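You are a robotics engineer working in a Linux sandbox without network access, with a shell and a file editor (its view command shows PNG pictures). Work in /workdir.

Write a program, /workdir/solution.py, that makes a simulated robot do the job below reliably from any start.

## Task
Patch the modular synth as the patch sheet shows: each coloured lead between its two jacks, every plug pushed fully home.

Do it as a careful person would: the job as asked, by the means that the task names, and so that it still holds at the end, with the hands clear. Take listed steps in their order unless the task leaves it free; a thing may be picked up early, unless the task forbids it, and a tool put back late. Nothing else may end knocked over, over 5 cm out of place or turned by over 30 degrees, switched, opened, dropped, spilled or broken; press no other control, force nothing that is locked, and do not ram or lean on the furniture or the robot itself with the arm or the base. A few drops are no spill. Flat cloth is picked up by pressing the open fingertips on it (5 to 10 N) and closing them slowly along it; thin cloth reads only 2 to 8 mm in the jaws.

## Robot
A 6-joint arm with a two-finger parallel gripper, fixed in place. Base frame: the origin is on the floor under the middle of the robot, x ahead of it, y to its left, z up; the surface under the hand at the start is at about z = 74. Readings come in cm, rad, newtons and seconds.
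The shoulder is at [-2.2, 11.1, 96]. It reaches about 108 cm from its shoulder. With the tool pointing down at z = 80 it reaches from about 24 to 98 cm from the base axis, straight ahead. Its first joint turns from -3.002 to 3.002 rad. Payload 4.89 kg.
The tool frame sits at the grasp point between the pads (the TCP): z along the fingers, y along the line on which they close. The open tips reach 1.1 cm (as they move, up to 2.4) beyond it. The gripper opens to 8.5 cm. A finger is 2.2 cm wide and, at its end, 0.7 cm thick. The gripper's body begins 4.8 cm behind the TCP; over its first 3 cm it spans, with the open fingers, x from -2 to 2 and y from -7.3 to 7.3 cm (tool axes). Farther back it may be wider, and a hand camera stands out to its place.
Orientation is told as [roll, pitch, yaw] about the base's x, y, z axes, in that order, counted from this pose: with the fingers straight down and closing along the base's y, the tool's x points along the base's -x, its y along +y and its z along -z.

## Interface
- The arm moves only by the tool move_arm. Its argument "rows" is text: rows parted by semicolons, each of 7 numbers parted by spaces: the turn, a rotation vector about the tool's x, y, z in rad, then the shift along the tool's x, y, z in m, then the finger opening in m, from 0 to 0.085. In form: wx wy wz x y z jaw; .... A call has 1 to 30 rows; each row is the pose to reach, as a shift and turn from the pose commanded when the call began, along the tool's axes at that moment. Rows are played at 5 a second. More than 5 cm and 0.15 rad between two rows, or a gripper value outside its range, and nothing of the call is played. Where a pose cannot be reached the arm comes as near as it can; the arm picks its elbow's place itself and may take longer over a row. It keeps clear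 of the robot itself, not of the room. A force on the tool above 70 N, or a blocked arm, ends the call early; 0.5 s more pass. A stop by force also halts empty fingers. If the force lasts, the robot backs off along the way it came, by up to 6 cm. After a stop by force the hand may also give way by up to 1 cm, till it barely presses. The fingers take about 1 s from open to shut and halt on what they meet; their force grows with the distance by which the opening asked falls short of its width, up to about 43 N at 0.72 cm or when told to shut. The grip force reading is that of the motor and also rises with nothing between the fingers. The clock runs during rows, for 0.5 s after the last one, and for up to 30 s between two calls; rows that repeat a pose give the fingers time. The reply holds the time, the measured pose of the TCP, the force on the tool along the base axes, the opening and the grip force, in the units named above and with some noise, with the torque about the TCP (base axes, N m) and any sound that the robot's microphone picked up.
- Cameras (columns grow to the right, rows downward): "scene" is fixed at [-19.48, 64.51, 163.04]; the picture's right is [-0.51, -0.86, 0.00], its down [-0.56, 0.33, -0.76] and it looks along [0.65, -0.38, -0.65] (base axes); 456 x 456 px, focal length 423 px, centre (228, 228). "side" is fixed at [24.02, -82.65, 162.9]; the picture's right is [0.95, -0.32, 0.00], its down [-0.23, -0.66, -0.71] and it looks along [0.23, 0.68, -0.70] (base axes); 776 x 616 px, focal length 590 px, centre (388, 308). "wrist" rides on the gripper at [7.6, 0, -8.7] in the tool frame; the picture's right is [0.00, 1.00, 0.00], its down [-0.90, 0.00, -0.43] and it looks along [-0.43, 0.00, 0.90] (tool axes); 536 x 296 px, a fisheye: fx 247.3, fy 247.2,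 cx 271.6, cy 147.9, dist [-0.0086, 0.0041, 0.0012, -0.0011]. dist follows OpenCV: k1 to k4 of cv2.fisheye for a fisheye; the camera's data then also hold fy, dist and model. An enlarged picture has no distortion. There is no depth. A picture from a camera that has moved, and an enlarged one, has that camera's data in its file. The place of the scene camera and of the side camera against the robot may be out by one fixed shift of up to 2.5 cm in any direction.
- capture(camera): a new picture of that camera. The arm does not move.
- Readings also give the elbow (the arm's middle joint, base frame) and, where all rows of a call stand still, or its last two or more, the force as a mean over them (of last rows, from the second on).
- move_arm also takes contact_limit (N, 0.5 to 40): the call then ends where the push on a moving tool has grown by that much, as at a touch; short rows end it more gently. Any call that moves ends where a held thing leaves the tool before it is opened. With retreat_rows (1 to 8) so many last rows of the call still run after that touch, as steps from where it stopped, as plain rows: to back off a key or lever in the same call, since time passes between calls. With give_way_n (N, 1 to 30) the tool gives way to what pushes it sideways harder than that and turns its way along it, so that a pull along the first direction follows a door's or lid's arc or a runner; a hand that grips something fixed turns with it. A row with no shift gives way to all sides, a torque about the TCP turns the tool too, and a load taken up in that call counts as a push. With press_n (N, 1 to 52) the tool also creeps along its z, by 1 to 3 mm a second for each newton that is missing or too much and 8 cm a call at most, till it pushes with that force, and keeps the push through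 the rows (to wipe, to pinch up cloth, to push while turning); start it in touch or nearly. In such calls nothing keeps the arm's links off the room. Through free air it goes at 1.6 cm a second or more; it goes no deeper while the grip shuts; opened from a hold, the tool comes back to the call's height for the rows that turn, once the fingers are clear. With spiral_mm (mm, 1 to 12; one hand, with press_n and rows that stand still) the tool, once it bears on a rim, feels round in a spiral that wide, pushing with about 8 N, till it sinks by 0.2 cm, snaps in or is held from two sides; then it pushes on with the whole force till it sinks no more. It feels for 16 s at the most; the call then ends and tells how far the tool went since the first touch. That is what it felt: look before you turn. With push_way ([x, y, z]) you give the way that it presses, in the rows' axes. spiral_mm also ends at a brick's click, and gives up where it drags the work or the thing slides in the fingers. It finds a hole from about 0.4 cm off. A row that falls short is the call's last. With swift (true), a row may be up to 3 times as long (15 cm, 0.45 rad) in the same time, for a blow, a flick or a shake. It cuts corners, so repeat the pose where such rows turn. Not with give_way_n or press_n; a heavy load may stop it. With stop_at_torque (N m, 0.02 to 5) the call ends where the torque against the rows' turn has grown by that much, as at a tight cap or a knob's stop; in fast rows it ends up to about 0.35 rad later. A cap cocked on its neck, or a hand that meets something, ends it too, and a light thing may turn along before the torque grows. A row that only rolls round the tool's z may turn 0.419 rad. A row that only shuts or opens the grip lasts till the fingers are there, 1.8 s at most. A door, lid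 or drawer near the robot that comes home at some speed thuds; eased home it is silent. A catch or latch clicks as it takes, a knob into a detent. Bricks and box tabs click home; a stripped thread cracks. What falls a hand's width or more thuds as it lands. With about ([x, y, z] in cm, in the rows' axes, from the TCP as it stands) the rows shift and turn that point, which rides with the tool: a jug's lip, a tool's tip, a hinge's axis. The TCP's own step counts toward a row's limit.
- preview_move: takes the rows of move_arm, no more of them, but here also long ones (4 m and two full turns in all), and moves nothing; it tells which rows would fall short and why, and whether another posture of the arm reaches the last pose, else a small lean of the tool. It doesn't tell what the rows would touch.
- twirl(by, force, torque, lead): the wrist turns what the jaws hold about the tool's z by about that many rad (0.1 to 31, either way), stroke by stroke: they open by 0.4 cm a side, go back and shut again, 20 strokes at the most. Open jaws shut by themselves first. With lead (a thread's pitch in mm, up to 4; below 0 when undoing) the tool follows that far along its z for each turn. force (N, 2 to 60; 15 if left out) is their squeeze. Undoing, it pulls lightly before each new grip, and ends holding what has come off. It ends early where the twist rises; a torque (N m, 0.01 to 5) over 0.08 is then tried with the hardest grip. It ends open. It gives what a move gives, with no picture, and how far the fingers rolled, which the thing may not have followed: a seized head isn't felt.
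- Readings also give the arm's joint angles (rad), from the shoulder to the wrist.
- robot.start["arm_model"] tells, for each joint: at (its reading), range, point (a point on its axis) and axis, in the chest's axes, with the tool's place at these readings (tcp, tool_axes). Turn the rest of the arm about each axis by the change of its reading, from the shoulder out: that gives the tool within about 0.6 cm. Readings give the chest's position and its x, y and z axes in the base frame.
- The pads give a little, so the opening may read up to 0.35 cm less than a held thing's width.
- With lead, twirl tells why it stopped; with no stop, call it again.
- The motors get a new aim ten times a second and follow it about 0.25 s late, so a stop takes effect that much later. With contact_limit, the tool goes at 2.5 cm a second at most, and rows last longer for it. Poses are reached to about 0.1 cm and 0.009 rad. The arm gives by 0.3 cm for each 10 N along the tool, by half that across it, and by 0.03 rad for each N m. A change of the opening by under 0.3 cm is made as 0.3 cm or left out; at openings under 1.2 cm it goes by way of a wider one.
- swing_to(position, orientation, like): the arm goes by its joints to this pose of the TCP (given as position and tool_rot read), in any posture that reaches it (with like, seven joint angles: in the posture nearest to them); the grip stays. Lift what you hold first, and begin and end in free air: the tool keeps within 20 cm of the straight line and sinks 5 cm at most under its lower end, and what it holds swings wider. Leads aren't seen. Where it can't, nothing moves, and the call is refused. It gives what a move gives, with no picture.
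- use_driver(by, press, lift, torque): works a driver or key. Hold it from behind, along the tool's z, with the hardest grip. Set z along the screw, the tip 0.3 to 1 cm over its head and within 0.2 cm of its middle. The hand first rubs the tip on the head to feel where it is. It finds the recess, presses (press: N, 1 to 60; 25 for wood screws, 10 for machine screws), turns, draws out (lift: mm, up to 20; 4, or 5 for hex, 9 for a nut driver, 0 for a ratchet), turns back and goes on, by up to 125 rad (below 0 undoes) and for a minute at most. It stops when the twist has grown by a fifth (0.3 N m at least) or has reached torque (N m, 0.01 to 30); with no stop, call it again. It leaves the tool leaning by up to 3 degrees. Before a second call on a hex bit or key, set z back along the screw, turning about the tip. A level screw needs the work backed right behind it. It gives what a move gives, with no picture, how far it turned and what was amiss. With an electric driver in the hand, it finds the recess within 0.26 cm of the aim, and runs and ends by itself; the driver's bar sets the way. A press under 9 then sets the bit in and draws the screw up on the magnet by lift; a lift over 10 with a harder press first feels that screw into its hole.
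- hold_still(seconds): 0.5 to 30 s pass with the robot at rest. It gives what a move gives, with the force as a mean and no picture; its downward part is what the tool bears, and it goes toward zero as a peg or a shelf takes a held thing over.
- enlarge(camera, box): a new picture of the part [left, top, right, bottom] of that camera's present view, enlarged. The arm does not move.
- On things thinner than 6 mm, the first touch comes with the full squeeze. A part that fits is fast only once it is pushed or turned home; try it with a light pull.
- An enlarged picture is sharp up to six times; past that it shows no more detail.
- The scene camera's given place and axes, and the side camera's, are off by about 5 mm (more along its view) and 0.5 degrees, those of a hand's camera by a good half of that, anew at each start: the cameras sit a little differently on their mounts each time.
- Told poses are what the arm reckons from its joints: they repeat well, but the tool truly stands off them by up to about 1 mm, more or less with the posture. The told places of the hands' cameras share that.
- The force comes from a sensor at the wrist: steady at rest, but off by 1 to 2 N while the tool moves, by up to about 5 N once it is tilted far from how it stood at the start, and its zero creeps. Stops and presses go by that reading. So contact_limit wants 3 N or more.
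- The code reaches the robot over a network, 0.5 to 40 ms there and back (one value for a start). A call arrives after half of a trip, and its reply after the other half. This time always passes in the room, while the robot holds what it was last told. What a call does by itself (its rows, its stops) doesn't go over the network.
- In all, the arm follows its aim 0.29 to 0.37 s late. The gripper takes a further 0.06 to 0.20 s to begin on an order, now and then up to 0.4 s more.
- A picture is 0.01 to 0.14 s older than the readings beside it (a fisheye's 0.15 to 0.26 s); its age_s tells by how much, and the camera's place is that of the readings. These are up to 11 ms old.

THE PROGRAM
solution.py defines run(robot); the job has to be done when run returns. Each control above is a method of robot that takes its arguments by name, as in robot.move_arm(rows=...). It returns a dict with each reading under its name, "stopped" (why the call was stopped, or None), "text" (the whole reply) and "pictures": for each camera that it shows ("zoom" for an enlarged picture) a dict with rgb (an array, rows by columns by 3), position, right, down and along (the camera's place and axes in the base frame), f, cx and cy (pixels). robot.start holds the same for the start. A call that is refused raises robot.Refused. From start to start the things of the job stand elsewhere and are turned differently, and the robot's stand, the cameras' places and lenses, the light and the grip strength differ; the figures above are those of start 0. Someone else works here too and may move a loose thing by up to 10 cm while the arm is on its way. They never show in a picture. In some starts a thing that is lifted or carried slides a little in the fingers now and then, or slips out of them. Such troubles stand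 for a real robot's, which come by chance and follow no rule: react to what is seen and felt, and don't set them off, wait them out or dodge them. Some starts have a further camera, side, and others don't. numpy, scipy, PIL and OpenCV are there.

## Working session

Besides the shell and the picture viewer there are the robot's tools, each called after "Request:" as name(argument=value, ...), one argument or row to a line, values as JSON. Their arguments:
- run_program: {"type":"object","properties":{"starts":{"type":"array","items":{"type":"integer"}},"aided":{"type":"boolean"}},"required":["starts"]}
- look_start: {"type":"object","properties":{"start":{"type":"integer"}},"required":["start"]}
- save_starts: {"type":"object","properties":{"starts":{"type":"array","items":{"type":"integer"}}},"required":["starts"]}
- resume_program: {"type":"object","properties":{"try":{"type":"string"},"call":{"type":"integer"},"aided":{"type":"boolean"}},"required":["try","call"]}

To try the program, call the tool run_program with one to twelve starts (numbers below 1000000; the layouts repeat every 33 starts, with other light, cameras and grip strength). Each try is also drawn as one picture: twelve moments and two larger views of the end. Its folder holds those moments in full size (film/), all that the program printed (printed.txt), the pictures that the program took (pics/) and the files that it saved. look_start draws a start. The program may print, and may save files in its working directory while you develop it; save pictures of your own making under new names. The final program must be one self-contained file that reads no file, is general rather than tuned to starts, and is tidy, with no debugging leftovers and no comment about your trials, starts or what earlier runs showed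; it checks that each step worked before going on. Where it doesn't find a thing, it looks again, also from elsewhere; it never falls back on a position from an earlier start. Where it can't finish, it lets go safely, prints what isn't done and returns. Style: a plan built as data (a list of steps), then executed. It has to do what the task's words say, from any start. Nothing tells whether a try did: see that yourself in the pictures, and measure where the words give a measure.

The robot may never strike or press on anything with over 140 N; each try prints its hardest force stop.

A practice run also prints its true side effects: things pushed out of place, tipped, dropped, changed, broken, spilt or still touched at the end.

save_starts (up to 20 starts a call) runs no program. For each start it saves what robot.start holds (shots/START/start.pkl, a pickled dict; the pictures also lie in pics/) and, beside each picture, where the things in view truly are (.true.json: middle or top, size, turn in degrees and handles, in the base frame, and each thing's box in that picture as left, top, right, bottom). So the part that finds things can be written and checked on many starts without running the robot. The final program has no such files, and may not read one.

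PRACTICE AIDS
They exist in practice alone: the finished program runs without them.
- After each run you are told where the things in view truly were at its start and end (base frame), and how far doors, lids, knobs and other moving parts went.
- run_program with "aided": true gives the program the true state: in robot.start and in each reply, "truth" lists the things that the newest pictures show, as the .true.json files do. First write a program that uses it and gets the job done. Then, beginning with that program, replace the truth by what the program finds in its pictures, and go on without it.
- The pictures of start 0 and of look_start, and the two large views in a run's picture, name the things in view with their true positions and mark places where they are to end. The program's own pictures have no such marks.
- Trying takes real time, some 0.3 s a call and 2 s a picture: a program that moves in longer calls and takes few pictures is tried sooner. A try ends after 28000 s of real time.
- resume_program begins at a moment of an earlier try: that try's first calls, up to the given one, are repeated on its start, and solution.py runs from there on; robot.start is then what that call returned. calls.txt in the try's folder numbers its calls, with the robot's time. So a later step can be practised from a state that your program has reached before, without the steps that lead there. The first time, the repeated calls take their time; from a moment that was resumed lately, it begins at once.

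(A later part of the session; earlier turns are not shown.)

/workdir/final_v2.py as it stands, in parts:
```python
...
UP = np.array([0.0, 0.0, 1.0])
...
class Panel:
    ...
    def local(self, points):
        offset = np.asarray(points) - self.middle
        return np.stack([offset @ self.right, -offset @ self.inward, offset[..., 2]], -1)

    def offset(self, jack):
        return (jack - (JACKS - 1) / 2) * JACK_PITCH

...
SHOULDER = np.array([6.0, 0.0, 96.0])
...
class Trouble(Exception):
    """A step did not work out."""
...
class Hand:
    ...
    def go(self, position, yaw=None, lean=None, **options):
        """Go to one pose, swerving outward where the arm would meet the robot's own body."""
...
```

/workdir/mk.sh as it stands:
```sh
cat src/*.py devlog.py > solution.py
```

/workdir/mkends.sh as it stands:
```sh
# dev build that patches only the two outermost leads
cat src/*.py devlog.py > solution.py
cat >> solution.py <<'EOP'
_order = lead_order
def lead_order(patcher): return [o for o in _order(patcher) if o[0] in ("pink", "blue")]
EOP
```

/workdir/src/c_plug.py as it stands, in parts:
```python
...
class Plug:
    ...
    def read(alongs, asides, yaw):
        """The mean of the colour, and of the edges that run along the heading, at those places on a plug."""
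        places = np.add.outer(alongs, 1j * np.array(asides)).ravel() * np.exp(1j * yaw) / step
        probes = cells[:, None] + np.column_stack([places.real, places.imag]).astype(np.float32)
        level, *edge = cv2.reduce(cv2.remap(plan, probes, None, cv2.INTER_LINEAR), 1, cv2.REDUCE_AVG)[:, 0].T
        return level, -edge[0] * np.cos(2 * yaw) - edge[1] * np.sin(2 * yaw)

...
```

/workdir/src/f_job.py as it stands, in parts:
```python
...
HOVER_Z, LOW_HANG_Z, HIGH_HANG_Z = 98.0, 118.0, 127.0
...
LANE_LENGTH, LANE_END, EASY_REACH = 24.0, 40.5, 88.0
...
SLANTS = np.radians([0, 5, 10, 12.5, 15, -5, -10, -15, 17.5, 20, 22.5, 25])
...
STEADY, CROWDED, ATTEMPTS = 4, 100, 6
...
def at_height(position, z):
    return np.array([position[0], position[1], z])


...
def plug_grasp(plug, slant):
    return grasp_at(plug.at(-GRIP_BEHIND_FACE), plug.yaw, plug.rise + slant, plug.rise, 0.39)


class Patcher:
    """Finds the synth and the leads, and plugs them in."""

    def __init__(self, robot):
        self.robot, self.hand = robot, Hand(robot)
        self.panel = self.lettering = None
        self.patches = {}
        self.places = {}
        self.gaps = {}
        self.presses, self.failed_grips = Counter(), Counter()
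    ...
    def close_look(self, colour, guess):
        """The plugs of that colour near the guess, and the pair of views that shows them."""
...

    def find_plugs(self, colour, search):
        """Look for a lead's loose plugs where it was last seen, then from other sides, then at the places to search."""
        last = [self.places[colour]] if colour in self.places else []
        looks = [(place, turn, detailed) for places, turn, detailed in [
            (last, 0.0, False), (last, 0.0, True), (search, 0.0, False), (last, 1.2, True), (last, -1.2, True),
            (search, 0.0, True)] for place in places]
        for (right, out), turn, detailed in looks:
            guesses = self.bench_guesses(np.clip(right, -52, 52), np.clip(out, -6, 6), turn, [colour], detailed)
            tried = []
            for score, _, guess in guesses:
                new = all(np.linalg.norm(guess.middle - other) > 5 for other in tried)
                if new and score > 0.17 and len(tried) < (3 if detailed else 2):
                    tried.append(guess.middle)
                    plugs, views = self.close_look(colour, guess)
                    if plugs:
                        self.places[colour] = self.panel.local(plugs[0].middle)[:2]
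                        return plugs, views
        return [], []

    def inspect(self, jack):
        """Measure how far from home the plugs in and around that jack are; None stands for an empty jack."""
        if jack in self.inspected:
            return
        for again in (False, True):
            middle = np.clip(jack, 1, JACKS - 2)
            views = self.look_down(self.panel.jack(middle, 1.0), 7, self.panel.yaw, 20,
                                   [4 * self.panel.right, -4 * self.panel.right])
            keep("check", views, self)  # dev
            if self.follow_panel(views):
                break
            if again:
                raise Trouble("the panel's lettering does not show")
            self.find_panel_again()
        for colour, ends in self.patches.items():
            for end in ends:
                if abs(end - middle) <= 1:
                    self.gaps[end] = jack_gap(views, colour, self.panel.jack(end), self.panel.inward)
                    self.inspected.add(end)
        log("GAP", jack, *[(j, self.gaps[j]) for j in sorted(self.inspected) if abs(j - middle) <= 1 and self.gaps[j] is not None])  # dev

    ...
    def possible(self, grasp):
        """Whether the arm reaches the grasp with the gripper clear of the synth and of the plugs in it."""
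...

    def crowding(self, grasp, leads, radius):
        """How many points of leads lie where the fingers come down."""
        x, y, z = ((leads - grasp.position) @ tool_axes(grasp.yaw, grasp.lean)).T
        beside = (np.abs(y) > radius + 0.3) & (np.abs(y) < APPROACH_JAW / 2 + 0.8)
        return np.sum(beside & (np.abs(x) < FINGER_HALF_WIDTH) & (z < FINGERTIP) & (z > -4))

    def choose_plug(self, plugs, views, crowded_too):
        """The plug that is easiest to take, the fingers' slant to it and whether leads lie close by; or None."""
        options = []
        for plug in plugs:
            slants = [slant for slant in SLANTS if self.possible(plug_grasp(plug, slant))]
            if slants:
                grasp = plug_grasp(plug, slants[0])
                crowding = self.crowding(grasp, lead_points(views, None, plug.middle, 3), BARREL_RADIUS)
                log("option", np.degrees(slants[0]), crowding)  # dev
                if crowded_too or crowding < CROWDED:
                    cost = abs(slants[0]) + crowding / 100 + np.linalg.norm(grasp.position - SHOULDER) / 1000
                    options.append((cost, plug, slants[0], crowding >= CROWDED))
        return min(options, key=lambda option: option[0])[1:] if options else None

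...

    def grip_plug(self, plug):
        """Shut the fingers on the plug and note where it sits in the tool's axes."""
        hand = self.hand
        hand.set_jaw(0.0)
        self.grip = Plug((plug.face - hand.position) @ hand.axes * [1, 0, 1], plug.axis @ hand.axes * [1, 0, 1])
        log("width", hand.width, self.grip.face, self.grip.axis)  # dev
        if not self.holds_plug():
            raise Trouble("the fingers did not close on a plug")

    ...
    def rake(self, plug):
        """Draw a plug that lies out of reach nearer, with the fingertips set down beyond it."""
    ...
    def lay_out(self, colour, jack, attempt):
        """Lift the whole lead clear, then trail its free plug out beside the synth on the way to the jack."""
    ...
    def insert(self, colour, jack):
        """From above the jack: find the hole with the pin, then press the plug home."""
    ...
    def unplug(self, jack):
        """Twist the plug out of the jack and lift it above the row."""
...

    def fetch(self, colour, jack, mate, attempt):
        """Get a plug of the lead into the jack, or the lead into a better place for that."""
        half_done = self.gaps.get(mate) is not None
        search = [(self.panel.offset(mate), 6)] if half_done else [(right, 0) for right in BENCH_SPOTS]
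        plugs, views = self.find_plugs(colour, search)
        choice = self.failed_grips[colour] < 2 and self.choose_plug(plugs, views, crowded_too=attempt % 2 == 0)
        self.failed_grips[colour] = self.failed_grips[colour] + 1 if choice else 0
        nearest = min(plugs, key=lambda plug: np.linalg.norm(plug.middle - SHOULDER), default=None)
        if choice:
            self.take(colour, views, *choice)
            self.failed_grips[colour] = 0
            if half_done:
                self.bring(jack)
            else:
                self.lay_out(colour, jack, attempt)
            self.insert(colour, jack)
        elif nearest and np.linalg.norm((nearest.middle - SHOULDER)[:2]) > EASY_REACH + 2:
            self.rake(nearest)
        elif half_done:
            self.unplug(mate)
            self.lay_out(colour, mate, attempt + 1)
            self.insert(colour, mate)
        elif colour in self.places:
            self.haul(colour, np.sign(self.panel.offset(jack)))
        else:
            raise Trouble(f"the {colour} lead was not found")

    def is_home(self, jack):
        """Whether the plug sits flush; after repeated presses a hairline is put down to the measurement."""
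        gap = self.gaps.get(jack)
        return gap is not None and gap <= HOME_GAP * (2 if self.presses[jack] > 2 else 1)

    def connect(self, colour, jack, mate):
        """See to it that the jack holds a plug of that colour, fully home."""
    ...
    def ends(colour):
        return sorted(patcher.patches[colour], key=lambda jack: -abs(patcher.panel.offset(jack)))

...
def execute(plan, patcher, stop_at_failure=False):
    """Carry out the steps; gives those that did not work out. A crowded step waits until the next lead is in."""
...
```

Request:
resume_program(
  try="043_start990008",
  call=177,
)

```text
start 990008: the program ran to its end; ended at 392 s after 0 calls; force stops 1, the hardest at 70 N; side effects: ms purple lead a is still touched; picture: runs/045_start990008/film.png
truly, at the start (base frame, cm): blue synth lead middle [-9.4, 76.4, 74.2]; blue synth plug middle [-3.8, 85.3, 74.5], turned 90.0 degrees; blue synth plug middle [-0.8, 82.4, 74.5], turned 47.0 degrees; yellow synth lead middle [71.1, 18.1, 75.1]; yellow synth plug middle [76.9, 26.8, 75.4], turned 1.0 degrees; yellow synth plug middle [79.9, 23.9, 75.4], turned -32.0 degrees; green synth lead middle [15.2, 73.9, 75.1]; green synth plug middle [21.0, 82.7, 75.4], turned 126.0 degrees; green synth plug middle [24.0, 79.7, 75.4], turned -13.0 degrees; red synth lead middle [35.2, 33.8, 75.1]; red synth plug middle [26.4, 39.6, 75.4], turned -153.0 degrees; red synth plug middle [29.4, 42.6, 75.4], turned -148.0 degrees; orange synth lead middle [84.4, 7.7, 74.2]; orange synth plug middle [88.3, 17.4, 74.5], turned 8.0 degrees; orange synth plug middle [91.8, 15.1, 74.5], turned -22.0 degrees; purple synth lead middle [12.9, 56.1, 75.1]
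truly, at the end (base frame, cm): blue synth lead middle [-9.4, 76.4, 74.2]; blue synth plug middle [-3.8, 85.3, 74.5], turned 90.0 degrees; blue synth plug middle [-0.8, 82.4, 74.5], turned 47.0 degrees; yellow synth lead middle [71.1, 18.1, 75.1]; yellow synth plug middle [76.9, 26.9, 75.4], turned 2.0 degrees; yellow synth plug middle [79.9, 23.9, 75.4], turned -20.0 degrees; green synth lead middle [15.2, 73.9, 75.1]; green synth plug middle [21.0, 82.7, 75.4], turned 121.0 degrees; green synth plug middle [24.0, 79.7, 75.4], turned 62.0 degrees; red synth lead middle [35.2, 33.8, 75.1]; red synth plug middle [26.5, 39.7, 75.4], turned 63.0 degrees; red synth plug middle [29.5, 42.7, 75.4], turned 66.0 degrees; orange synth lead middle [84.4, 7.7, 74.2]; orange synth plug middle [88.3, 17.4, 74.5], turned 8.0 degrees; orange synth plug middle [91.8, 15.1, 74.5], turned -22.0 degrees; purple synth lead middle [47.2, 23.1, 78.7]
stopped in row 2: the force on the tool passed its limit at 70 N (the readings are from after the stop); the commanded pose is now the measured one
clock: 391.6
position: [57.62, 16.66, 77.31]
tool_rot: [0.003, -0.003, -0.515]
wrist_force: [-0.7, 0.4, -0.2]
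mean force: [-2.53, 0.01, 6.88]
ft_torque: [-0.05, -0.09, -0.01]
grip_width: 0.92
grip_force: 38.0
joint angles: [0.063, 0.489, 0.0, 2.04, 2.534, 1.571, 0.578]
elbow: [25.82, 1.91, 133.5]
joints allow a turn about the tool's z of: [2.443, -3.491]
chest position: [0.01, 0.02, 96.0]
chest axes: [[1.0, 0.0, 0.0], [0.0, 1.0, 0.0], [0.0, 0.0, 1.0]]
stops so far: 1, the hardest at 70 N
stopped in row 2: the force on the tool passed its limit at 70 N (the readings are from after the stop); the commanded pose is now the measured one
```

```bash
cd /workdir && cp final_v2.py solution.py
```

```text
(no output)
```

```bash
cd /workdir && cp -r src src_old43 && python3 - <<'E'
p='src/f_job.py'; s=open(p).read()
def rep(a,b):
    global s
    assert s.count(a)==1,(s.count(a),a); s=s.replace(a,b)
rep('''            tried = []
            for score, _, guess in guesses:
''','''            tried, nearest = [], None
            for score, _, guess in guesses:
''') if False else None
i=s.index('    def find_plugs('); j=s.index('    def inspect(')
print(s[i:j])
i=s.index('    def choose_plug('); j=s.index('    def grip_plug(')
print(s[i:j])
i=s.index('    def fetch('); print(s[i:])
E
cat > solution.py <<'E'
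import numpy as np
def run(robot):
    r=robot.start
    def show(n,r): print(n,r["stopped"] and r["stopped"][:60],r["position"],r.get("mean force",r["wrist_force"]),r["grip_width"])
    show("start",r)
    def mv(dz,jaw,n=3): return robot.move_arm(rows="; ".join([f"0 0 0 0 0 {-dz/100} {jaw/100}"]*n))
    show("lift",mv(0.13,2.2)); show("shut",mv(0,0)); show("open",mv(0,2.2))
    for k in range(5):
        show("lift",mv(0.04,2.2)); show("shut",mv(0,0)); show("open",mv(0,2.2))
E
```

```text
    def find_plugs(self, colour, search):
        """Look for a lead's loose plugs where it was last seen, then from other sides, then at the places to search."""
        last = [self.places[colour]] if colour in self.places else []
        looks = [(place, turn, detailed) for places, turn, detailed in [
            (last, 0.0, False), (last, 0.0, True), (search, 0.0, False), (last, 1.2, True), (last, -1.2, True),
            (search, 0.0, True)] for place in places]
        for (right, out), turn, detailed in looks:
            guesses = self.bench_guesses(np.clip(right, -52, 52), np.clip(out, -6, 6), turn, [colour], detailed)
            tried = []
            for score, _, guess in guesses:
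                new = all(np.linalg.norm(guess.middle - other) > 5 for other in tried)
                if new and score > 0.17 and len(tried) < (3 if detailed else 2):
                    tried.append(guess.middle)
                    plugs, views = self.close_look(colour, guess)
                    if plugs:
                        self.places[colour] = self.panel.local(plugs[0].middle)[:2]
                        return plugs, views
        return [], []


    def choose_plug(self, plugs, views, crowded_too):
        """The plug that is easiest to take, the fingers' slant to it and whether leads lie close by; or None."""
        options = []
        for plug in plugs:
            slants = [slant for slant in SLANTS if self.possible(plug_grasp(plug, slant))]
            if slants:
                grasp = plug_grasp(plug, slants[0])
                crowding = self.crowding(grasp, lead_points(views, None, plug.middle, 3), BARREL_RADIUS)
                log("option", np.degrees(slants[0]), crowding)  # dev
                if crowded_too or crowding < CROWDED:
                    cost = abs(slants[0]) + crowding / 100 + np.linalg.norm(grasp.position - SHOULDER) / 1000
                    options.append((cost, plug, slants[0], crowding >= CROWDED))
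        return min(options, key=lambda option: option[0])[1:] if options else None

    def come_over(self, grasp, height, jaw=APPROACH_JAW):
        """Bring the narrowed fingers straight down to that height over the grasp."""
        self.rise()
        self.hand.jaw = jaw
        self.inspected.clear()
        position, yaw, lean = grasp
        if (self.hand.go(at_height(position, max(HOVER_Z, position[2] + height)), yaw, lean, step=3.0, settle=1)
                or self.hand.go(position + height * UP, yaw, lean, step=3.0, settle=STEADY)):
            raise Trouble("the hand met something on its way down")

    def feel_down(self, grasp, spare, lift):
        """Lower the fingers to the grasp, or to just above what they meet first; gives how far short they stopped."""
        hand = self.hand
        position, yaw, lean = grasp
        if hand.go(position + 0.9 * UP, yaw, lean, step=1.0, contact_limit=6):
            raise Trouble("something is under the fingers")
        hand.go(position - spare * UP, yaw, lean, step=0.15, contact_limit=4)
        log("pinch", bool(hand.reply["stopped"]), hand.position - position, hand.force)  # dev
        short = hand.position[2] - position[2]
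        hand.go(position + max(short + lift, -spare / 2) * UP, yaw, lean)
        log("eased", hand.position - position, hand.force)  # dev
        return short

    def take(self, colour, views, plug, slant, crowded):
        """Make sure from close above that the plug still lies there, and take it by its barrel."""
        self.come_over(plug_grasp(plug, slant), 6.0)
        view = self.hand.zoom(square(plug.middle, 3))
        keep("last" + colour, [view], self)  # dev
        here, matches = fit_plug([view], colour, plug)
        if matches[0] < 0.6 or not has_colour([view], here, colour):
            raise Trouble(f"the {colour} plug is no longer where it was seen")
        seen, _ = fit_plug([*views, view], colour, plug)
        log("last look", matches, _, here.middle - plug.middle, seen.middle - plug.middle, np.degrees(seen.rise - plug.rise))  # dev
        if self.feel_down(plug_grasp(seen, slant), 0.3, 0.13) > (0.15 if crowded else 0.35):
            raise Crowded(f"something beside the {colour} plug is in the fingers' way")
        self.grip_plug(seen)


    def fetch(self, colour, jack, mate, attempt):
        """Get a plug of the lead into the jack, or the lead into a better place for that."""
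        half_done = self.gaps.get(mate) is not None
        search = [(self.panel.offset(mate), 6)] if half_done else [(right, 0) for right in BENCH_SPOTS]
        plugs, views = self.find_plugs(colour, search)
        choice = self.failed_grips[colour] < 2 and self.choose_plug(plugs, views, crowded_too=attempt % 2 == 0)
        self.failed_grips[colour] = self.failed_grips[colour] + 1 if choice else 0
        nearest = min(plugs, key=lambda plug: np.linalg.norm(plug.middle - SHOULDER), default=None)
        if choice:
            self.take(colour, views, *choice)
            self.failed_grips[colour] = 0
            if half_done:
                self.bring(jack)
            else:
                self.lay_out(colour, jack, attempt)
            self.insert(colour, jack)
        elif nearest and np.linalg.norm((nearest.middle - SHOULDER)[:2]) > EASY_REACH + 2:
            self.rake(nearest)
        elif half_done:
            self.unplug(mate)
            self.lay_out(colour, mate, attempt + 1)
            self.insert(colour, mate)
        elif colour in self.places:
            self.haul(colour, np.sign(self.panel.offset(jack)))
        else:
            raise Trouble(f"the {colour} lead was not found")

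    def is_home(self, jack):
        """Whether the plug sits flush; after repeated presses a hairline is put down to the measurement."""
        gap = self.gaps.get(jack)
        return gap is not None and gap <= HOME_GAP * (2 if self.presses[jack] > 2 else 1)

    def connect(self, colour, jack, mate):
        """See to it that the jack holds a plug of that colour, fully home."""
        if self.gaps.get(jack) is not None:
            self.inspect(jack)
        for attempt in range(ATTEMPTS):
            if self.is_home(jack):
                return
            try:
                if self.gaps.get(jack) is None:
                    self.fetch(colour, jack, mate, attempt)
                else:
                    self.press(jack)
            except (Trouble, self.robot.Refused) as trouble:
                print(f"{colour} lead, jack {jack + 1}: {trouble}")
                log("TROUBLE", colour, jack, trouble); snap("trouble", self); give_up(self)  # dev
                half_done = self.gaps.get(mate) is not None
                self.let_go(colour, mate if half_done else jack)
                if isinstance(trouble, Crowded) and half_done and jack not in self.postponed:
                    self.postponed.add(jack)
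                    raise
            self.inspect(jack)
        if not self.is_home(jack):
            raise Trouble("no plug is home in it")

    def withdraw(self):
        self.rise(LOW_HANG_Z)
        self.hand.set_jaw(OPEN)


Step = namedtuple("Step", "name action arguments")


def lead_order(patcher):
    """(colour, outer jack, inner jack) for each lead, so that those which lie in the others' way come first."""
    def ends(colour):
        return sorted(patcher.patches[colour], key=lambda jack: -abs(patcher.panel.offset(jack)))

    def rank(colour):
        side = np.sign(patcher.panel.offset(ends(colour)[0]))
        others = [patcher.places[other] for other in waiting if other != colour and other in patcher.places]
        right, out = patcher.places.get(colour, (50, 0))
        in_front = abs(right) < 46 and out > 5
        in_its_lane = sum(20 < side * a < 46 and b > 5 for a, b in others)
        return in_its_lane, not in_front, -abs(right) if in_front else abs(right)

    waiting, order = list(patcher.patches), []
    while waiting:
        colour = min(waiting, key=rank)
        waiting.remove(colour)
        order.append((colour, *ends(colour)))
    return order


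def patching_plan(patcher):
    return [Step(f"{colour} plug home in jack {jack + 1} from the left", patcher.connect, (colour, jack, mate))
            for colour, outer, inner in lead_order(patcher) for jack, mate in ((outer, inner), (inner, outer))]


def execute(plan, patcher, stop_at_failure=False):
    """Carry out the steps; gives those that did not work out. A crowded step waits until the next lead is in."""
    waiting, failed = list(plan), []
    while waiting and not (failed and stop_at_failure):
        step = waiting.pop(0)
        try:
            step.action(*step.arguments)
        except Crowded:
            waiting.insert(2, step)
        except (Trouble, patcher.robot.Refused) as trouble:
            print(f"{step.name}: {trouble}")
            log("FAILED", step.name, trouble)  # dev
            failed.append(step)
    return failed + waiting


def run(robot):
    patcher = Patcher(robot)
    preparation = [Step("find the synth", patcher.find_synth, ()), Step("read the patch sheet", patcher.read_sheet, ()),
                   Step("look over the leads", patcher.survey, ())]
    undone = execute(preparation, patcher, stop_at_failure=True)
    if not undone:
        plan = patching_plan(patcher)
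        execute(plan, patcher)
        for _ in range(3):
            patcher.inspected.clear()
            undone = execute(sorted(plan, key=lambda step: step.arguments[1]), patcher)
            if all(step.arguments[1] in patcher.inspected for step in plan):
                break
        final(patcher)  # dev
    undone += execute([Step("lift the hand clear", patcher.withdraw, ())], patcher)
    print("Not done: " + "; ".join(step.name for step in undone) if undone else "All plugs are home.")
```

Request:
resume_program(
  try="043_start990008",
  call=175,
)

```text
start 990008: the program ran to its end; ended at 418 s after 18 calls; force stops 0; side effects: none; picture: runs/046_start990008/film.png
truly, at the start (base frame, cm): blue synth lead middle [-9.4, 76.4, 74.2]; blue synth plug middle [-3.8, 85.3, 74.5], turned 90.0 degrees; blue synth plug middle [-0.8, 82.4, 74.5], turned 47.0 degrees; yellow synth lead middle [71.1, 18.1, 75.1]; yellow synth plug middle [76.9, 26.8, 75.4], turned 1.0 degrees; yellow synth plug middle [79.9, 23.9, 75.4], turned -32.0 degrees; green synth lead middle [15.2, 73.9, 75.1]; green synth plug middle [21.0, 82.7, 75.4], turned 126.0 degrees; green synth plug middle [24.0, 79.7, 75.4], turned -13.0 degrees; red synth lead middle [35.2, 33.8, 75.1]; red synth plug middle [26.4, 39.6, 75.4], turned -153.0 degrees; red synth plug middle [29.4, 42.6, 75.4], turned -148.0 degrees; orange synth lead middle [84.4, 7.7, 74.2]; orange synth plug middle [88.3, 17.4, 74.5], turned 8.0 degrees; orange synth plug middle [91.8, 15.1, 74.5], turned -22.0 degrees; purple synth lead middle [12.9, 56.1, 75.1]
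truly, at the end (base frame, cm): blue synth lead middle [-9.4, 76.4, 74.2]; blue synth plug middle [-3.8, 85.3, 74.5], turned 90.0 degrees; blue synth plug middle [-0.8, 82.4, 74.5], turned 47.0 degrees; yellow synth lead middle [71.1, 18.1, 75.1]; yellow synth plug middle [76.9, 26.9, 75.4], turned -8.0 degrees; yellow synth plug middle [79.9, 23.9, 75.4], turned -24.0 degrees; green synth lead middle [15.2, 73.9, 75.1]; green synth plug middle [21.0, 82.7, 75.4], turned 117.0 degrees; green synth plug middle [24.0, 79.8, 75.4], turned 13.0 degrees; red synth lead middle [35.2, 33.8, 75.1]; red synth plug middle [26.5, 39.7, 75.4], turned 132.0 degrees; red synth plug middle [29.5, 42.7, 75.4], turned 151.0 degrees; orange synth lead middle [84.4, 7.7, 74.2]; orange synth plug middle [88.3, 17.4, 74.5], turned 8.0 degrees; orange synth plug middle [91.8, 15.1, 74.5], turned -22.0 degrees; purple synth lead middle [47.2, 23.1, 78.7]
start None [57.62, 16.77, 77.25] [-1.47, 0.86, 7.93] 2.2
lift None [57.59, 16.77, 77.25] [-0.61, 0.68, 7.92] 2.16
shut None [57.66, 16.8, 77.27] [-0.89, 1.28, 6.09] 0.95
open None [57.65, 16.8, 77.27] [-0.37, -0.04, 0.33] 2.2
lift None [57.65, 16.73, 77.25] [-0.54, 0.21, 2.54] 2.2
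shut None [57.63, 16.74, 77.27] [-1.26, 0.19, 4.14] 0.92
open None [57.62, 16.74, 77.27] [-0.44, 0.03, 0.31] 2.2
lift None [57.62, 16.74, 77.25] [-0.94, 0.29, 2.16] 2.2
shut None [57.6, 16.73, 77.27] [-1.32, 0.07, 3.88] 0.92
open None [57.59, 16.73, 77.28] [-0.45, 0.09, 0.2] 2.2
lift None [57.59, 16.73, 77.28] [-0.44, 0.04, 0.12] 2.2
shut None [57.69, 16.75, 77.27] [-0.58, 0.0, 0.23] 0.92
open None [57.69, 16.74, 77.28] [-0.62, -0.06, 0.21] 2.2
lift None [57.69, 16.75, 77.28] [-0.58, -0.04, 0.22] 2.2
shut None [57.69, 16.75, 77.27] [-0.64, -0.03, 0.19] 0.92
open None [57.69, 16.75, 77.28] [-0.61, -0.04, 0.18] 2.2
lift None [57.69, 16.74, 77.28] [-0.62, -0.08, 0.2] 2.2
shut None [57.69, 16.75, 77.28] [-0.65, -0.03, 0.22] 0.92
open None [57.69, 16.75, 77.28] [-0.62, -0.05, 0.2] 2.2
```

```bash
cd /workdir && cp final_v2.py solution.py
```

```text
(no output)
```

```bash
cd /workdir && python3 - <<'E'
import glob,re,numpy as np
R=[]
for f in sorted(glob.glob('runs/0[2-4]*/log.txt')):
    L=open(f).read().splitlines()
    for i,l in enumerate(L):
        if l.startswith('pinch'):
            e=[x for x in L[i+1:i+4] if x.startswith('eased')]
            if e:
                a=[float(x) for x in re.findall(r'-?\d+\.\d+',l)]; b=[float(x) for x in re.findall(r'-?\d+\.\d+',e[0])]
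                R.append((l.split()[1]=='True',a[2],a[5],b[2],b[5],int(f[5:8])))
R=np.array(R,float); print(len(R),np.unique(R[:,5]))
for s in (1,0):
    Q=R[R[:,0]==s]; print(s,len(Q))
    for j,n in ((1,'short'),(2,'force'),(3,'eased z'),(4,'eased force')): print('  ',n,np.round(np.percentile(Q[:,j],[0,5,25,50,75,95,99,100]),2)) if len(Q) else 0
print(np.round(R[R[:,4]>1.5],2)[:40])
E
```

```text
428 [28. 29. 33. 40. 41.]
1 301
   short [-0.19 -0.14 -0.09 -0.06 -0.02  0.73  0.83  0.86]
   force [-0.6   0.    1.1   3.76  4.93  6.94  8.27  9.62]
   eased z [-0.09 -0.03  0.01  0.04  0.09  0.84  0.93  0.95]
   eased force [-1.36 -0.73 -0.16  0.2   0.58  1.12  1.51  1.94]
0 127
   short [-0.26 -0.19 -0.14 -0.11 -0.08 -0.03  0.01  0.02]
   force [0.07 2.12 3.36 4.14 5.02 7.16 8.23 9.17]
   eased z [-0.23 -0.18 -0.14 -0.11 -0.08 -0.03  0.01  0.02]
   eased force [-0.85  0.34  1.95  3.89  4.7   6.54  8.34  8.67]
[[ 0.00e+00 -0.00e+00  8.28e+00 -1.00e-02  8.41e+00  2.80e+01]
 [ 0.00e+00 -1.50e-01  4.15e+00 -1.60e-01  2.09e+00  2.80e+01]
 [ 0.00e+00 -1.40e-01  5.55e+00 -1.40e-01  4.58e+00  2.80e+01]
 [ 0.00e+00 -1.40e-01  4.05e+00 -1.50e-01  2.10e+00  2.80e+01]
 [ 0.00e+00 -7.00e-02  5.40e+00 -7.00e-02  5.44e+00  2.80e+01]
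 [ 0.00e+00 -9.00e-02  4.18e+00 -9.00e-02  5.11e+00  2.80e+01]
 [ 0.00e+00 -1.40e-01  3.87e+00 -1.40e-01  2.27e+00  2.80e+01]
 [ 0.00e+00 -1.50e-01  4.76e+00 -1.40e-01  2.80e+00  2.80e+01]
 [ 0.00e+00 -1.20e-01  4.20e+00 -1.10e-01  4.09e+00  2.80e+01]
 [ 0.00e+00  2.00e-02  7.87e+00  2.00e-02  6.60e+00  2.80e+01]
 [ 0.00e+00 -1.00e-01  2.94e+00 -1.20e-01  3.57e+00  2.80e+01]
 [ 0.00e+00 -1.10e-01  3.78e+00 -1.10e-01  4.50e+00  2.80e+01]
 [ 0.00e+00 -8.00e-02  5.72e+00 -8.00e-02  5.43e+00  2.80e+01]
 [ 0.00e+00 -7.00e-02  4.14e+00 -8.00e-02  4.18e+00  2.80e+01]
 [ 1.00e+00 -2.00e-02  6.31e+00  1.00e-01  1.51e+00  2.80e+01]
 [ 0.00e+00  2.00e-02  8.10e+00  2.00e-02  7.98e+00  2.80e+01]
 [ 0.00e+00 -1.00e-01  7.27e+00 -1.00e-01  4.53e+00  2.80e+01]
 [ 0.00e+00 -7.00e-02  5.87e+00 -6.00e-02  4.51e+00  2.80e+01]
 [ 0.00e+00 -1.30e-01  5.13e+00 -1.20e-01  3.65e+00  2.80e+01]
 [ 0.00e+00 -1.00e-01  4.15e+00 -1.00e-01  4.32e+00  2.80e+01]
 [ 0.00e+00 -1.00e-01  4.20e+00 -9.00e-02  4.01e+00  2.80e+01]
 [ 0.00e+00 -2.00e-02  6.00e+00 -2.00e-02  4.45e+00  2.80e+01]
 [ 0.00e+00 -1.50e-01  4.57e+00 -1.60e-01  6.66e+00  2.80e+01]
 [ 0.00e+00 -1.00e-01  6.79e+00 -9.00e-02  5.96e+00  2.80e+01]
 [ 0.00e+00 -8.00e-02  5.01e+00 -8.00e-02  5.13e+00  2.80e+01]
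 [ 0.00e+00 -1.10e-01  5.75e+00 -1.20e-01  5.86e+00  2.80e+01]
 [ 0.00e+00 -1.00e-01  4.08e+00 -8.00e-02  4.24e+00  2.80e+01]
 [ 0.00e+00 -8.00e-02  5.79e+00 -8.00e-02  5.55e+00  2.80e+01]
 [ 0.00e+00 -1.20e-01  5.63e+00 -1.30e-01  4.90e+00  2.80e+01]
 [ 0.00e+00 -7.00e-02  5.17e+00 -6.00e-02  4.00e+00  2.80e+01]
 [ 1.00e+00 -6.00e-02  7.24e+00  3.00e-02  1.94e+00  2.80e+01]
 [ 0.00e+00 -1.40e-01  3.47e+00 -1.50e-01  2.30e+00  2.80e+01]
 [ 0.00e+00 -8.00e-02  4.52e+00 -9.00e-02  3.86e+00  2.80e+01]
 [ 0.00e+00 -6.00e-02  3.92e+00 -1.20e-01  3.54e+00  2.80e+01]
 [ 0.00e+00 -1.40e-01  4.12e+00 -1.40e-01  4.13e+00  2.80e+01]
 [ 0.00e+00 -1.30e-01  4.49e+00 -1.20e-01  3.85e+00  2.80e+01]
 [ 0.00e+00 -1.30e-01  3.97e+00 -1.20e-01  2.52e+00  2.80e+01]
 [ 0.00e+00 -1.20e-01  5.02e+00 -1.20e-01  5.24e+00  2.80e+01]
 [ 0.00e+00 -1.40e-01  3.25e+00 -1.40e-01  4.08e+00  2.90e+01]
 [ 0.00e+00 -5.00e-02  5.52e+00 -5.00e-02  4.16e+00  2.90e+01]]
```

```bash
cd /workdir && python3 - <<'E'
p='src/f_job.py'; s=open(p).read()
def rep(a,b):
    global s
    assert s.count(a)==1,(s.count(a),a); s=s.replace(a,b)
rep('''            tried = []
            for score, _, guess in guesses:
                new = all(np.linalg.norm(guess.middle - other) > 5 for other in tried)
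                if new and score > 0.17 and len(tried) < (3 if detailed else 2):
                    tried.append(guess.middle)
                    plugs, views = self.close_look(colour, guess)
                    if plugs:
                        self.places[colour] = self.panel.local(plugs[0].middle)[:2]
                        return plugs, views
        return [], []
''','''            plugs, views = self.confirm(colour, guesses, 3 if detailed else 2)
            if plugs:
                self.places[colour] = self.panel.local(plugs[0].middle)[:2]
                return plugs, views
        return [], []
''')
rep('''    def find_plugs(self, colour, search):
''','''    def confirm(self, colour, guesses, most):
        """Look closely at the best guesses till a plug turns up that can be taken; failing that, the nearest plugs."""
        tried, found = [], []
        for score, _, guess in guesses:
            if score > 0.17 and len(tried) < most and all(np.linalg.norm(guess.middle - other) > 5 for other in tried):
                tried.append(guess.middle)
                plugs, views = self.close_look(colour, guess)
                if any(self.slants(plug) for plug in plugs):
                    return plugs, views
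                if plugs:
                    found.append((plugs, views))
        return min(found, key=lambda entry: min(map(plug_reach, entry[0])), default=([], []))

    def find_plugs(self, colour, search):
''')
rep('''class Patcher:
''','''def plug_reach(plug):
    return np.linalg.norm((plug.middle - SHOULDER)[:2])


class Patcher:
''')
rep('''    def crowding(self, grasp, leads, radius):
''','''    def slants(self, plug):
        """The slants of the fingers at which the plug can be taken, best first."""
        return [slant for slant in SLANTS if self.possible(plug_grasp(plug, slant))]

    def crowding(self, grasp, leads, radius):
''')
rep('''            slants = [slant for slant in SLANTS if self.possible(plug_grasp(plug, slant))]
            if slants:
''','''            slants = self.slants(plug)
            if slants:
''')
rep('''        if (self.hand.go(at_height(position, max(HOVER_Z, position[2] + height)), yaw, lean, step=3.0, settle=1)
                or self.hand.go(position + height * UP, yaw, lean, step=3.0, settle=STEADY)):
            raise Trouble("the hand met something on its way down")
''','''        stopped = (self.hand.go(at_height(position, max(HOVER_Z, position[2] + height)), yaw, lean, step=3.0, settle=1)
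                   or self.hand.go(position + height * UP, yaw, lean, step=3.0, settle=STEADY))
        if stopped:
            raise Trouble(stopped)
''')
rep('''        hand.go(position - spare * UP, yaw, lean, step=0.15, contact_limit=4)
''','''        stopped = hand.go(position - spare * UP, yaw, lean, step=0.15, contact_limit=4)
''')
rep('''        hand.go(position + max(short + lift, -spare / 2) * UP, yaw, lean)
''','''        sprung = 0.0 if stopped else short + spare
        hand.go(position + (max(short + lift, -spare / 2) + sprung) * UP, yaw, lean)
''')
rep('''        nearest = min(plugs, key=lambda plug: np.linalg.norm(plug.middle - SHOULDER), default=None)
''','''        nearest = min(plugs, key=plug_reach, default=None)
''')
rep('''        elif nearest and np.linalg.norm((nearest.middle - SHOULDER)[:2]) > EASY_REACH + 2:
            self.rake(nearest)
        elif half_done:
            self.unplug(mate)
            self.lay_out(colour, mate, attempt + 1)
            self.insert(colour, mate)
''','''        elif nearest and plug_reach(nearest) > EASY_REACH + 2 and attempt % 3 < 2:
            self.rake(nearest)
        elif half_done:
            self.unplug(mate)
            outer, _ = self.ends(colour)
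            self.lay_out(colour, outer, attempt + 1)
            self.insert(colour, outer)
''')
rep('''    def fetch(self, colour, jack, mate, attempt):
''','''    def ends(self, colour):
        """A lead's jacks, the outer one first: from there its free plug trails out clear of the synth."""
        return sorted(self.patches[colour], key=lambda jack: -abs(self.panel.offset(jack)))

    def fetch(self, colour, jack, mate, attempt):
''')
rep('''            if self.is_home(jack):
                return
            try:
''','''            if self.is_home(jack):
                return
            if mate == self.ends(colour)[0] and self.gaps.get(mate) is None and self.gaps.get(jack) is None:
                self.connect(colour, mate, jack)
            try:
''')
rep('''    def ends(colour):
        return sorted(patcher.patches[colour], key=lambda jack: -abs(patcher.panel.offset(jack)))

    def rank(colour):
        side = np.sign(patcher.panel.offset(ends(colour)[0]))
''','''    def rank(colour):
        side = np.sign(patcher.panel.offset(patcher.ends(colour)[0]))
''')
rep('''        order.append((colour, *ends(colour)))
''','''        order.append((colour, *patcher.ends(colour)))
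''')
rep('''            undone = execute(sorted(plan, key=lambda step: step.arguments[1]), patcher)
''','''            failed = execute(sorted(plan, key=lambda step: step.arguments[1]), patcher)
            undone = [step for step in plan if step in failed or not patcher.is_home(step.arguments[1])]
''')
open(p,'w').write(s)
E
python3 fin.py mine/v3.py; diff <(cat final_v2.py) mine/v3.py | grep -c '^[<>]'; sh mk.sh; cat mkends.sh >/dev/null
cat >> solution.py <<'E'
_order = lead_order
def lead_order(patcher): return [o for o in _order(patcher) if o[0] in ("orange", "pink", "purple")]
E
```

```text
unused def run
undefined set()
1464 lines; long: []
73
```

Request:
run_program(
  starts=[990025,1015,2038,3061,995],
)

```text
start 990025: the program ran to its end; ended at 1155 s after 531 calls; force stops 0; side effects: none; picture: runs/047_start990025/film.png
truly, at the start (base frame, cm): blue synth lead middle [7.6, 64.4, 74.2]; blue synth plug middle [12.1, 73.9, 74.5], turned 100.0 degrees; blue synth plug middle [15.4, 71.4, 74.5], turned 11.0 degrees; yellow synth lead middle [85.8, 10.7, 75.1]; yellow synth plug middle [91.6, 19.4, 75.4], turned 1.0 degrees; yellow synth plug middle [94.6, 16.5, 75.4], turned -32.0 degrees; green synth lead middle [29.7, 66.4, 75.1]; green synth plug middle [35.6, 75.1, 75.4], turned 127.0 degrees; green synth plug middle [38.5, 72.2, 75.4], turned -13.0 degrees; red synth lead middle [49.9, 26.3, 75.1]; red synth plug middle [41.1, 32.1, 75.4], turned -153.0 degrees; red synth plug middle [44.0, 35.1, 75.4], turned -148.0 degrees; orange synth lead middle [102.7, -4.4, 74.2]; orange synth plug middle [107.2, 5.1, 74.5], turned 5.0 degrees; orange synth plug middle [110.6, 2.6, 74.5], turned -25.0 degrees; purple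 synth lead middle [27.5, 48.5, 75.1]
truly, at the end (base frame, cm): blue synth lead middle [7.6, 64.4, 74.2]; blue synth plug middle [12.1, 73.9, 74.5], turned 100.0 degrees; blue synth plug middle [15.4, 71.4, 74.5], turned 11.0 degrees; yellow synth lead middle [85.6, 11.1, 75.1]; yellow synth plug middle [91.7, 19.5, 75.4], turned 59.0 degrees; yellow synth plug middle [94.6, 16.5, 75.4], turned -7.0 degrees; green synth lead middle [29.8, 66.4, 75.1]; green synth plug middle [35.6, 75.2, 75.4], turned 119.0 degrees; green synth plug middle [38.6, 72.2, 75.4], turned 30.0 degrees; red synth lead middle [49.9, 26.3, 75.1]; red synth plug middle [41.2, 32.2, 75.4], turned 70.0 degrees; red synth plug middle [44.2, 35.2, 75.4], turned 84.0 degrees; orange synth lead middle [55.1, 24.6, 82.5]; orange synth plug middle [58.9, 33.7, 84.7], turned -45.0 degrees; orange synth plug middle [64.6, 28.2, 84.7], turned 135.0 degrees; purple synth lead middle [58.5, 22.3, 81.0]
orange lead, jack 13: something beside the orange plug is in the fingers' way
orange lead, jack 13: something beside the orange plug is in the fingers' way
orange lead, jack 13: the fingers did not close on the cable
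orange plug home in jack 13 from the left: no plug is home in it
orange lead, jack 13: something beside the orange plug is in the fingers' way
orange lead, jack 13: something beside the orange plug is in the fingers' way
All plugs are home.

start 1015: the program ran to its end; ended at 865 s after 409 calls; force stops 0; side effects: none; picture: runs/047_start1015/film.png
truly, at the start (base frame, cm): blue synth lead middle [7.6, 64.4, 74.2]; blue synth plug middle [12.1, 73.9, 74.5], turned 100.0 degrees; blue synth plug middle [15.4, 71.4, 74.5], turned 11.0 degrees; yellow synth lead middle [85.8, 10.7, 75.1]; yellow synth plug middle [91.6, 19.4, 75.4], turned 1.0 degrees; yellow synth plug middle [94.6, 16.5, 75.4], turned -32.0 degrees; green synth lead middle [29.7, 66.4, 75.1]; green synth plug middle [35.6, 75.1, 75.4], turned 127.0 degrees; green synth plug middle [38.5, 72.2, 75.4], turned -13.0 degrees; red synth lead middle [49.9, 26.3, 75.1]; red synth plug middle [41.1, 32.1, 75.4], turned -153.0 degrees; red synth plug middle [44.0, 35.1, 75.4], turned -148.0 degrees; orange synth lead middle [102.7, -4.4, 74.2]; orange synth plug middle [107.2, 5.1, 74.5], turned 5.0 degrees; orange synth plug middle [110.6, 2.6, 74.5], turned -25.0 degrees; purple synth lead middle [27.5, 48.5, 75.1]
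truly, at the end (base frame, cm): blue synth lead middle [7.6, 64.4, 74.2]; blue synth plug middle [12.1, 73.9, 74.5], turned 100.0 degrees; blue synth plug middle [15.4, 71.4, 74.5], turned 11.0 degrees; yellow synth lead middle [85.8, 10.8, 75.1]; yellow synth plug middle [91.6, 19.5, 75.4], turned 18.0 degrees; yellow synth plug middle [94.6, 16.5, 75.4], turned -5.0 degrees; green synth lead middle [29.8, 66.4, 75.1]; green synth plug middle [35.6, 75.2, 75.4], turned 116.0 degrees; green synth plug middle [38.6, 72.2, 75.4], turned 8.0 degrees; red synth lead middle [49.9, 26.3, 75.1]; red synth plug middle [41.2, 32.2, 75.4], turned 63.0 degrees; red synth plug middle [44.2, 35.2, 75.4], turned 69.0 degrees; orange synth lead middle [55.2, 24.6, 82.4]; orange synth plug middle [58.7, 33.7, 84.7], turned -45.0 degrees; orange synth plug middle [64.4, 28.1, 84.7], turned -47.0 degrees; purple synth lead middle [58.2, 21.8, 81.3]
orange lead, jack 13: the arm fell short
orange lead, jack 13: the arm fell short
All plugs are home.

start 2038: the program ran to its end; ended at 728 s after 331 calls; force stops 0; side effects: none; picture: runs/047_start2038/film.png
truly, at the start (base frame, cm): blue synth lead middle [7.6, 64.4, 74.2]; blue synth plug middle [12.1, 73.9, 74.5], turned 100.0 degrees; blue synth plug middle [15.4, 71.4, 74.5], turned 11.0 degrees; yellow synth lead middle [85.8, 10.7, 75.1]; yellow synth plug middle [91.6, 19.4, 75.4], turned 1.0 degrees; yellow synth plug middle [94.6, 16.5, 75.4], turned -32.0 degrees; green synth lead middle [29.7, 66.4, 75.1]; green synth plug middle [35.6, 75.1, 75.4], turned 127.0 degrees; green synth plug middle [38.5, 72.2, 75.4], turned -13.0 degrees; red synth lead middle [49.9, 26.3, 75.1]; red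 synth plug middle [41.1, 32.1, 75.4], turned -153.0 degrees; red synth plug middle [44.0, 35.1, 75.4], turned -148.0 degrees; orange synth lead middle [102.7, -4.4, 74.2]; orange synth plug middle [107.2, 5.1, 74.5], turned 5.0 degrees; orange synth plug middle [110.6, 2.6, 74.5], turned -25.0 degrees; purple synth lead middle [27.5, 48.5, 75.1]
truly, at the end (base frame, cm): blue synth lead middle [7.6, 64.4, 74.2]; blue synth plug middle [12.1, 73.9, 74.5], turned 100.0 degrees; blue synth plug middle [15.4, 71.4, 74.5], turned 11.0 degrees; yellow synth lead middle [85.8, 10.7, 75.1]; yellow synth plug middle [91.6, 19.5, 75.4], turned 75.0 degrees; yellow synth plug middle [94.6, 16.5, 75.4], turned 21.0 degrees; green synth lead middle [29.8, 66.4, 75.1]; green synth plug middle [35.6, 75.2, 75.4], turned 126.0 degrees; green synth plug middle [38.6, 72.2, 75.4], turned 62.0 degrees; red synth lead middle [49.9, 26.3, 75.1]; red synth plug middle [41.2, 32.2, 75.4], turned 68.0 degrees; red synth plug middle [44.1, 35.2, 75.4], turned 80.0 degrees; orange synth lead middle [55.1, 24.4, 82.5]; orange synth plug middle [64.3, 28.1, 84.7], turned 131.0 degrees; orange synth plug middle [58.6, 33.6, 84.7], turned 135.0 degrees; purple synth lead middle [57.9, 22.8, 80.7]
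All plugs are home.

start 3061: the program ran to its end; ended at 919 s after 410 calls; force stops 0; side effects: none; picture: runs/047_start3061/film.png
truly, at the start (base frame, cm): blue synth lead middle [7.6, 64.4, 74.2]; blue synth plug middle [12.1, 73.9, 74.5], turned 100.0 degrees; blue synth plug middle [15.4, 71.4, 74.5], turned 11.0 degrees; yellow synth lead middle [85.8, 10.7, 75.1]; yellow synth plug middle [91.6, 19.4, 75.4], turned 1.0 degrees; yellow synth plug middle [94.6, 16.5, 75.4], turned -32.0 degrees; green synth lead middle [29.7, 66.4, 75.1]; green synth plug middle [35.6, 75.1, 75.4], turned 127.0 degrees; green synth plug middle [38.5, 72.2, 75.4], turned -13.0 degrees; red synth lead middle [49.9, 26.3, 75.1]; red synth plug middle [41.1, 32.1, 75.4], turned -153.0 degrees; red synth plug middle [44.0, 35.1, 75.4], turned -148.0 degrees; orange synth lead middle [102.7, -4.4, 74.2]; orange synth plug middle [107.2, 5.1, 74.5], turned 5.0 degrees; orange synth plug middle [110.6, 2.6, 74.5], turned -25.0 degrees; purple synth lead middle [27.5, 48.5, 75.1]
truly, at the end (base frame, cm): blue synth lead middle [7.6, 64.4, 74.2]; blue synth plug middle [12.1, 73.9, 74.5], turned 100.0 degrees; blue synth plug middle [15.4, 71.4, 74.5], turned 11.0 degrees; yellow synth lead middle [85.6, 11.1, 75.1]; yellow synth plug middle [91.7, 19.6, 75.4], turned 21.0 degrees; yellow synth plug middle [94.6, 16.6, 75.4], turned -5.0 degrees; green synth lead middle [29.8, 66.4, 75.1]; green synth plug middle [35.6, 75.2, 75.4], turned 118.0 degrees; green synth plug middle [38.6, 72.2, 75.4], turned 27.0 degrees; red synth lead middle [49.9, 26.3, 75.1]; red synth plug middle [41.2, 32.2, 75.4], turned 71.0 degrees; red synth plug middle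 [44.2, 35.2, 75.4], turned 83.0 degrees; orange synth lead middle [55.7, 24.7, 81.9]; orange synth plug middle [58.8, 33.7, 84.7], turned -44.0 degrees; orange synth plug middle [64.5, 28.2, 84.7], turned -42.0 degrees; purple synth lead middle [58.6, 22.1, 80.9]
orange lead, jack 13: something beside the orange plug is in the fingers' way
All plugs are home.

start 995: the program ran to its end; ended at 778 s after 351 calls; force stops 0; side effects: none; picture: runs/047_start995/film.png
truly, at the start (base frame, cm): blue synth lead middle [19.7, 86.3, 74.2]; blue synth plug middle [20.1, 96.8, 74.5], turned 120.0 degrees; blue synth plug middle [24.2, 95.8, 74.5], turned 77.0 degrees; yellow synth lead middle [89.5, 22.2, 75.1]; yellow synth plug middle [94.9, 31.2, 75.4], turned 3.0 degrees; yellow synth plug middle [98.0, 28.3, 75.4], turned -30.0 degrees; green synth lead middle [31.6, 76.0, 75.1]; green synth plug middle [37.1, 85.0, 75.4], turned 128.0 degrees; green synth plug middle [40.2, 82.1, 75.4], turned -11.0 degrees; red synth lead middle [53.0, 36.7, 75.1]; red synth plug middle [44.0, 42.2, 75.4], turned -151.0 degrees; red synth plug middle [46.9, 45.2, 75.4], turned -146.0 degrees; orange synth lead middle [107.2, 1.4, 74.2]; orange synth plug middle [106.4, 11.9, 74.5], turned 172.0 degrees; orange synth plug middle [110.6, 11.4, 74.5], turned 172.0 degrees; purple synth lead middle [29.9, 58.2, 75.1]
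truly, at the end (base frame, cm): blue synth lead middle [19.7, 86.3, 74.2]; blue synth plug middle [20.1, 96.8, 74.5], turned 120.0 degrees; blue synth plug middle [24.2, 95.8, 74.5], turned 77.0 degrees; yellow synth lead middle [89.5, 22.3, 75.1]; yellow synth plug middle [95.0, 31.3, 75.4], turned 4.0 degrees; yellow synth plug middle [98.1, 28.4, 75.4], turned -23.0 degrees; green synth lead middle [31.6, 76.1, 75.1]; green synth plug middle [37.2, 85.1, 75.4], turned 106.0 degrees; green synth plug middle [40.2, 82.2, 75.4], turned -16.0 degrees; red synth lead middle [53.1, 36.7, 75.1]; red synth plug middle [44.2, 42.3, 75.4], turned 60.0 degrees; red synth plug middle [47.1, 45.4, 75.4], turned 64.0 degrees; orange synth lead middle [58.5, 35.2, 82.2]; orange synth plug middle [67.6, 39.0, 84.7], turned 136.0 degrees; orange synth plug middle [61.7, 44.3, 84.7], turned 136.0 degrees; purple synth lead middle [61.8, 32.9, 80.9]
All plugs are home.
```

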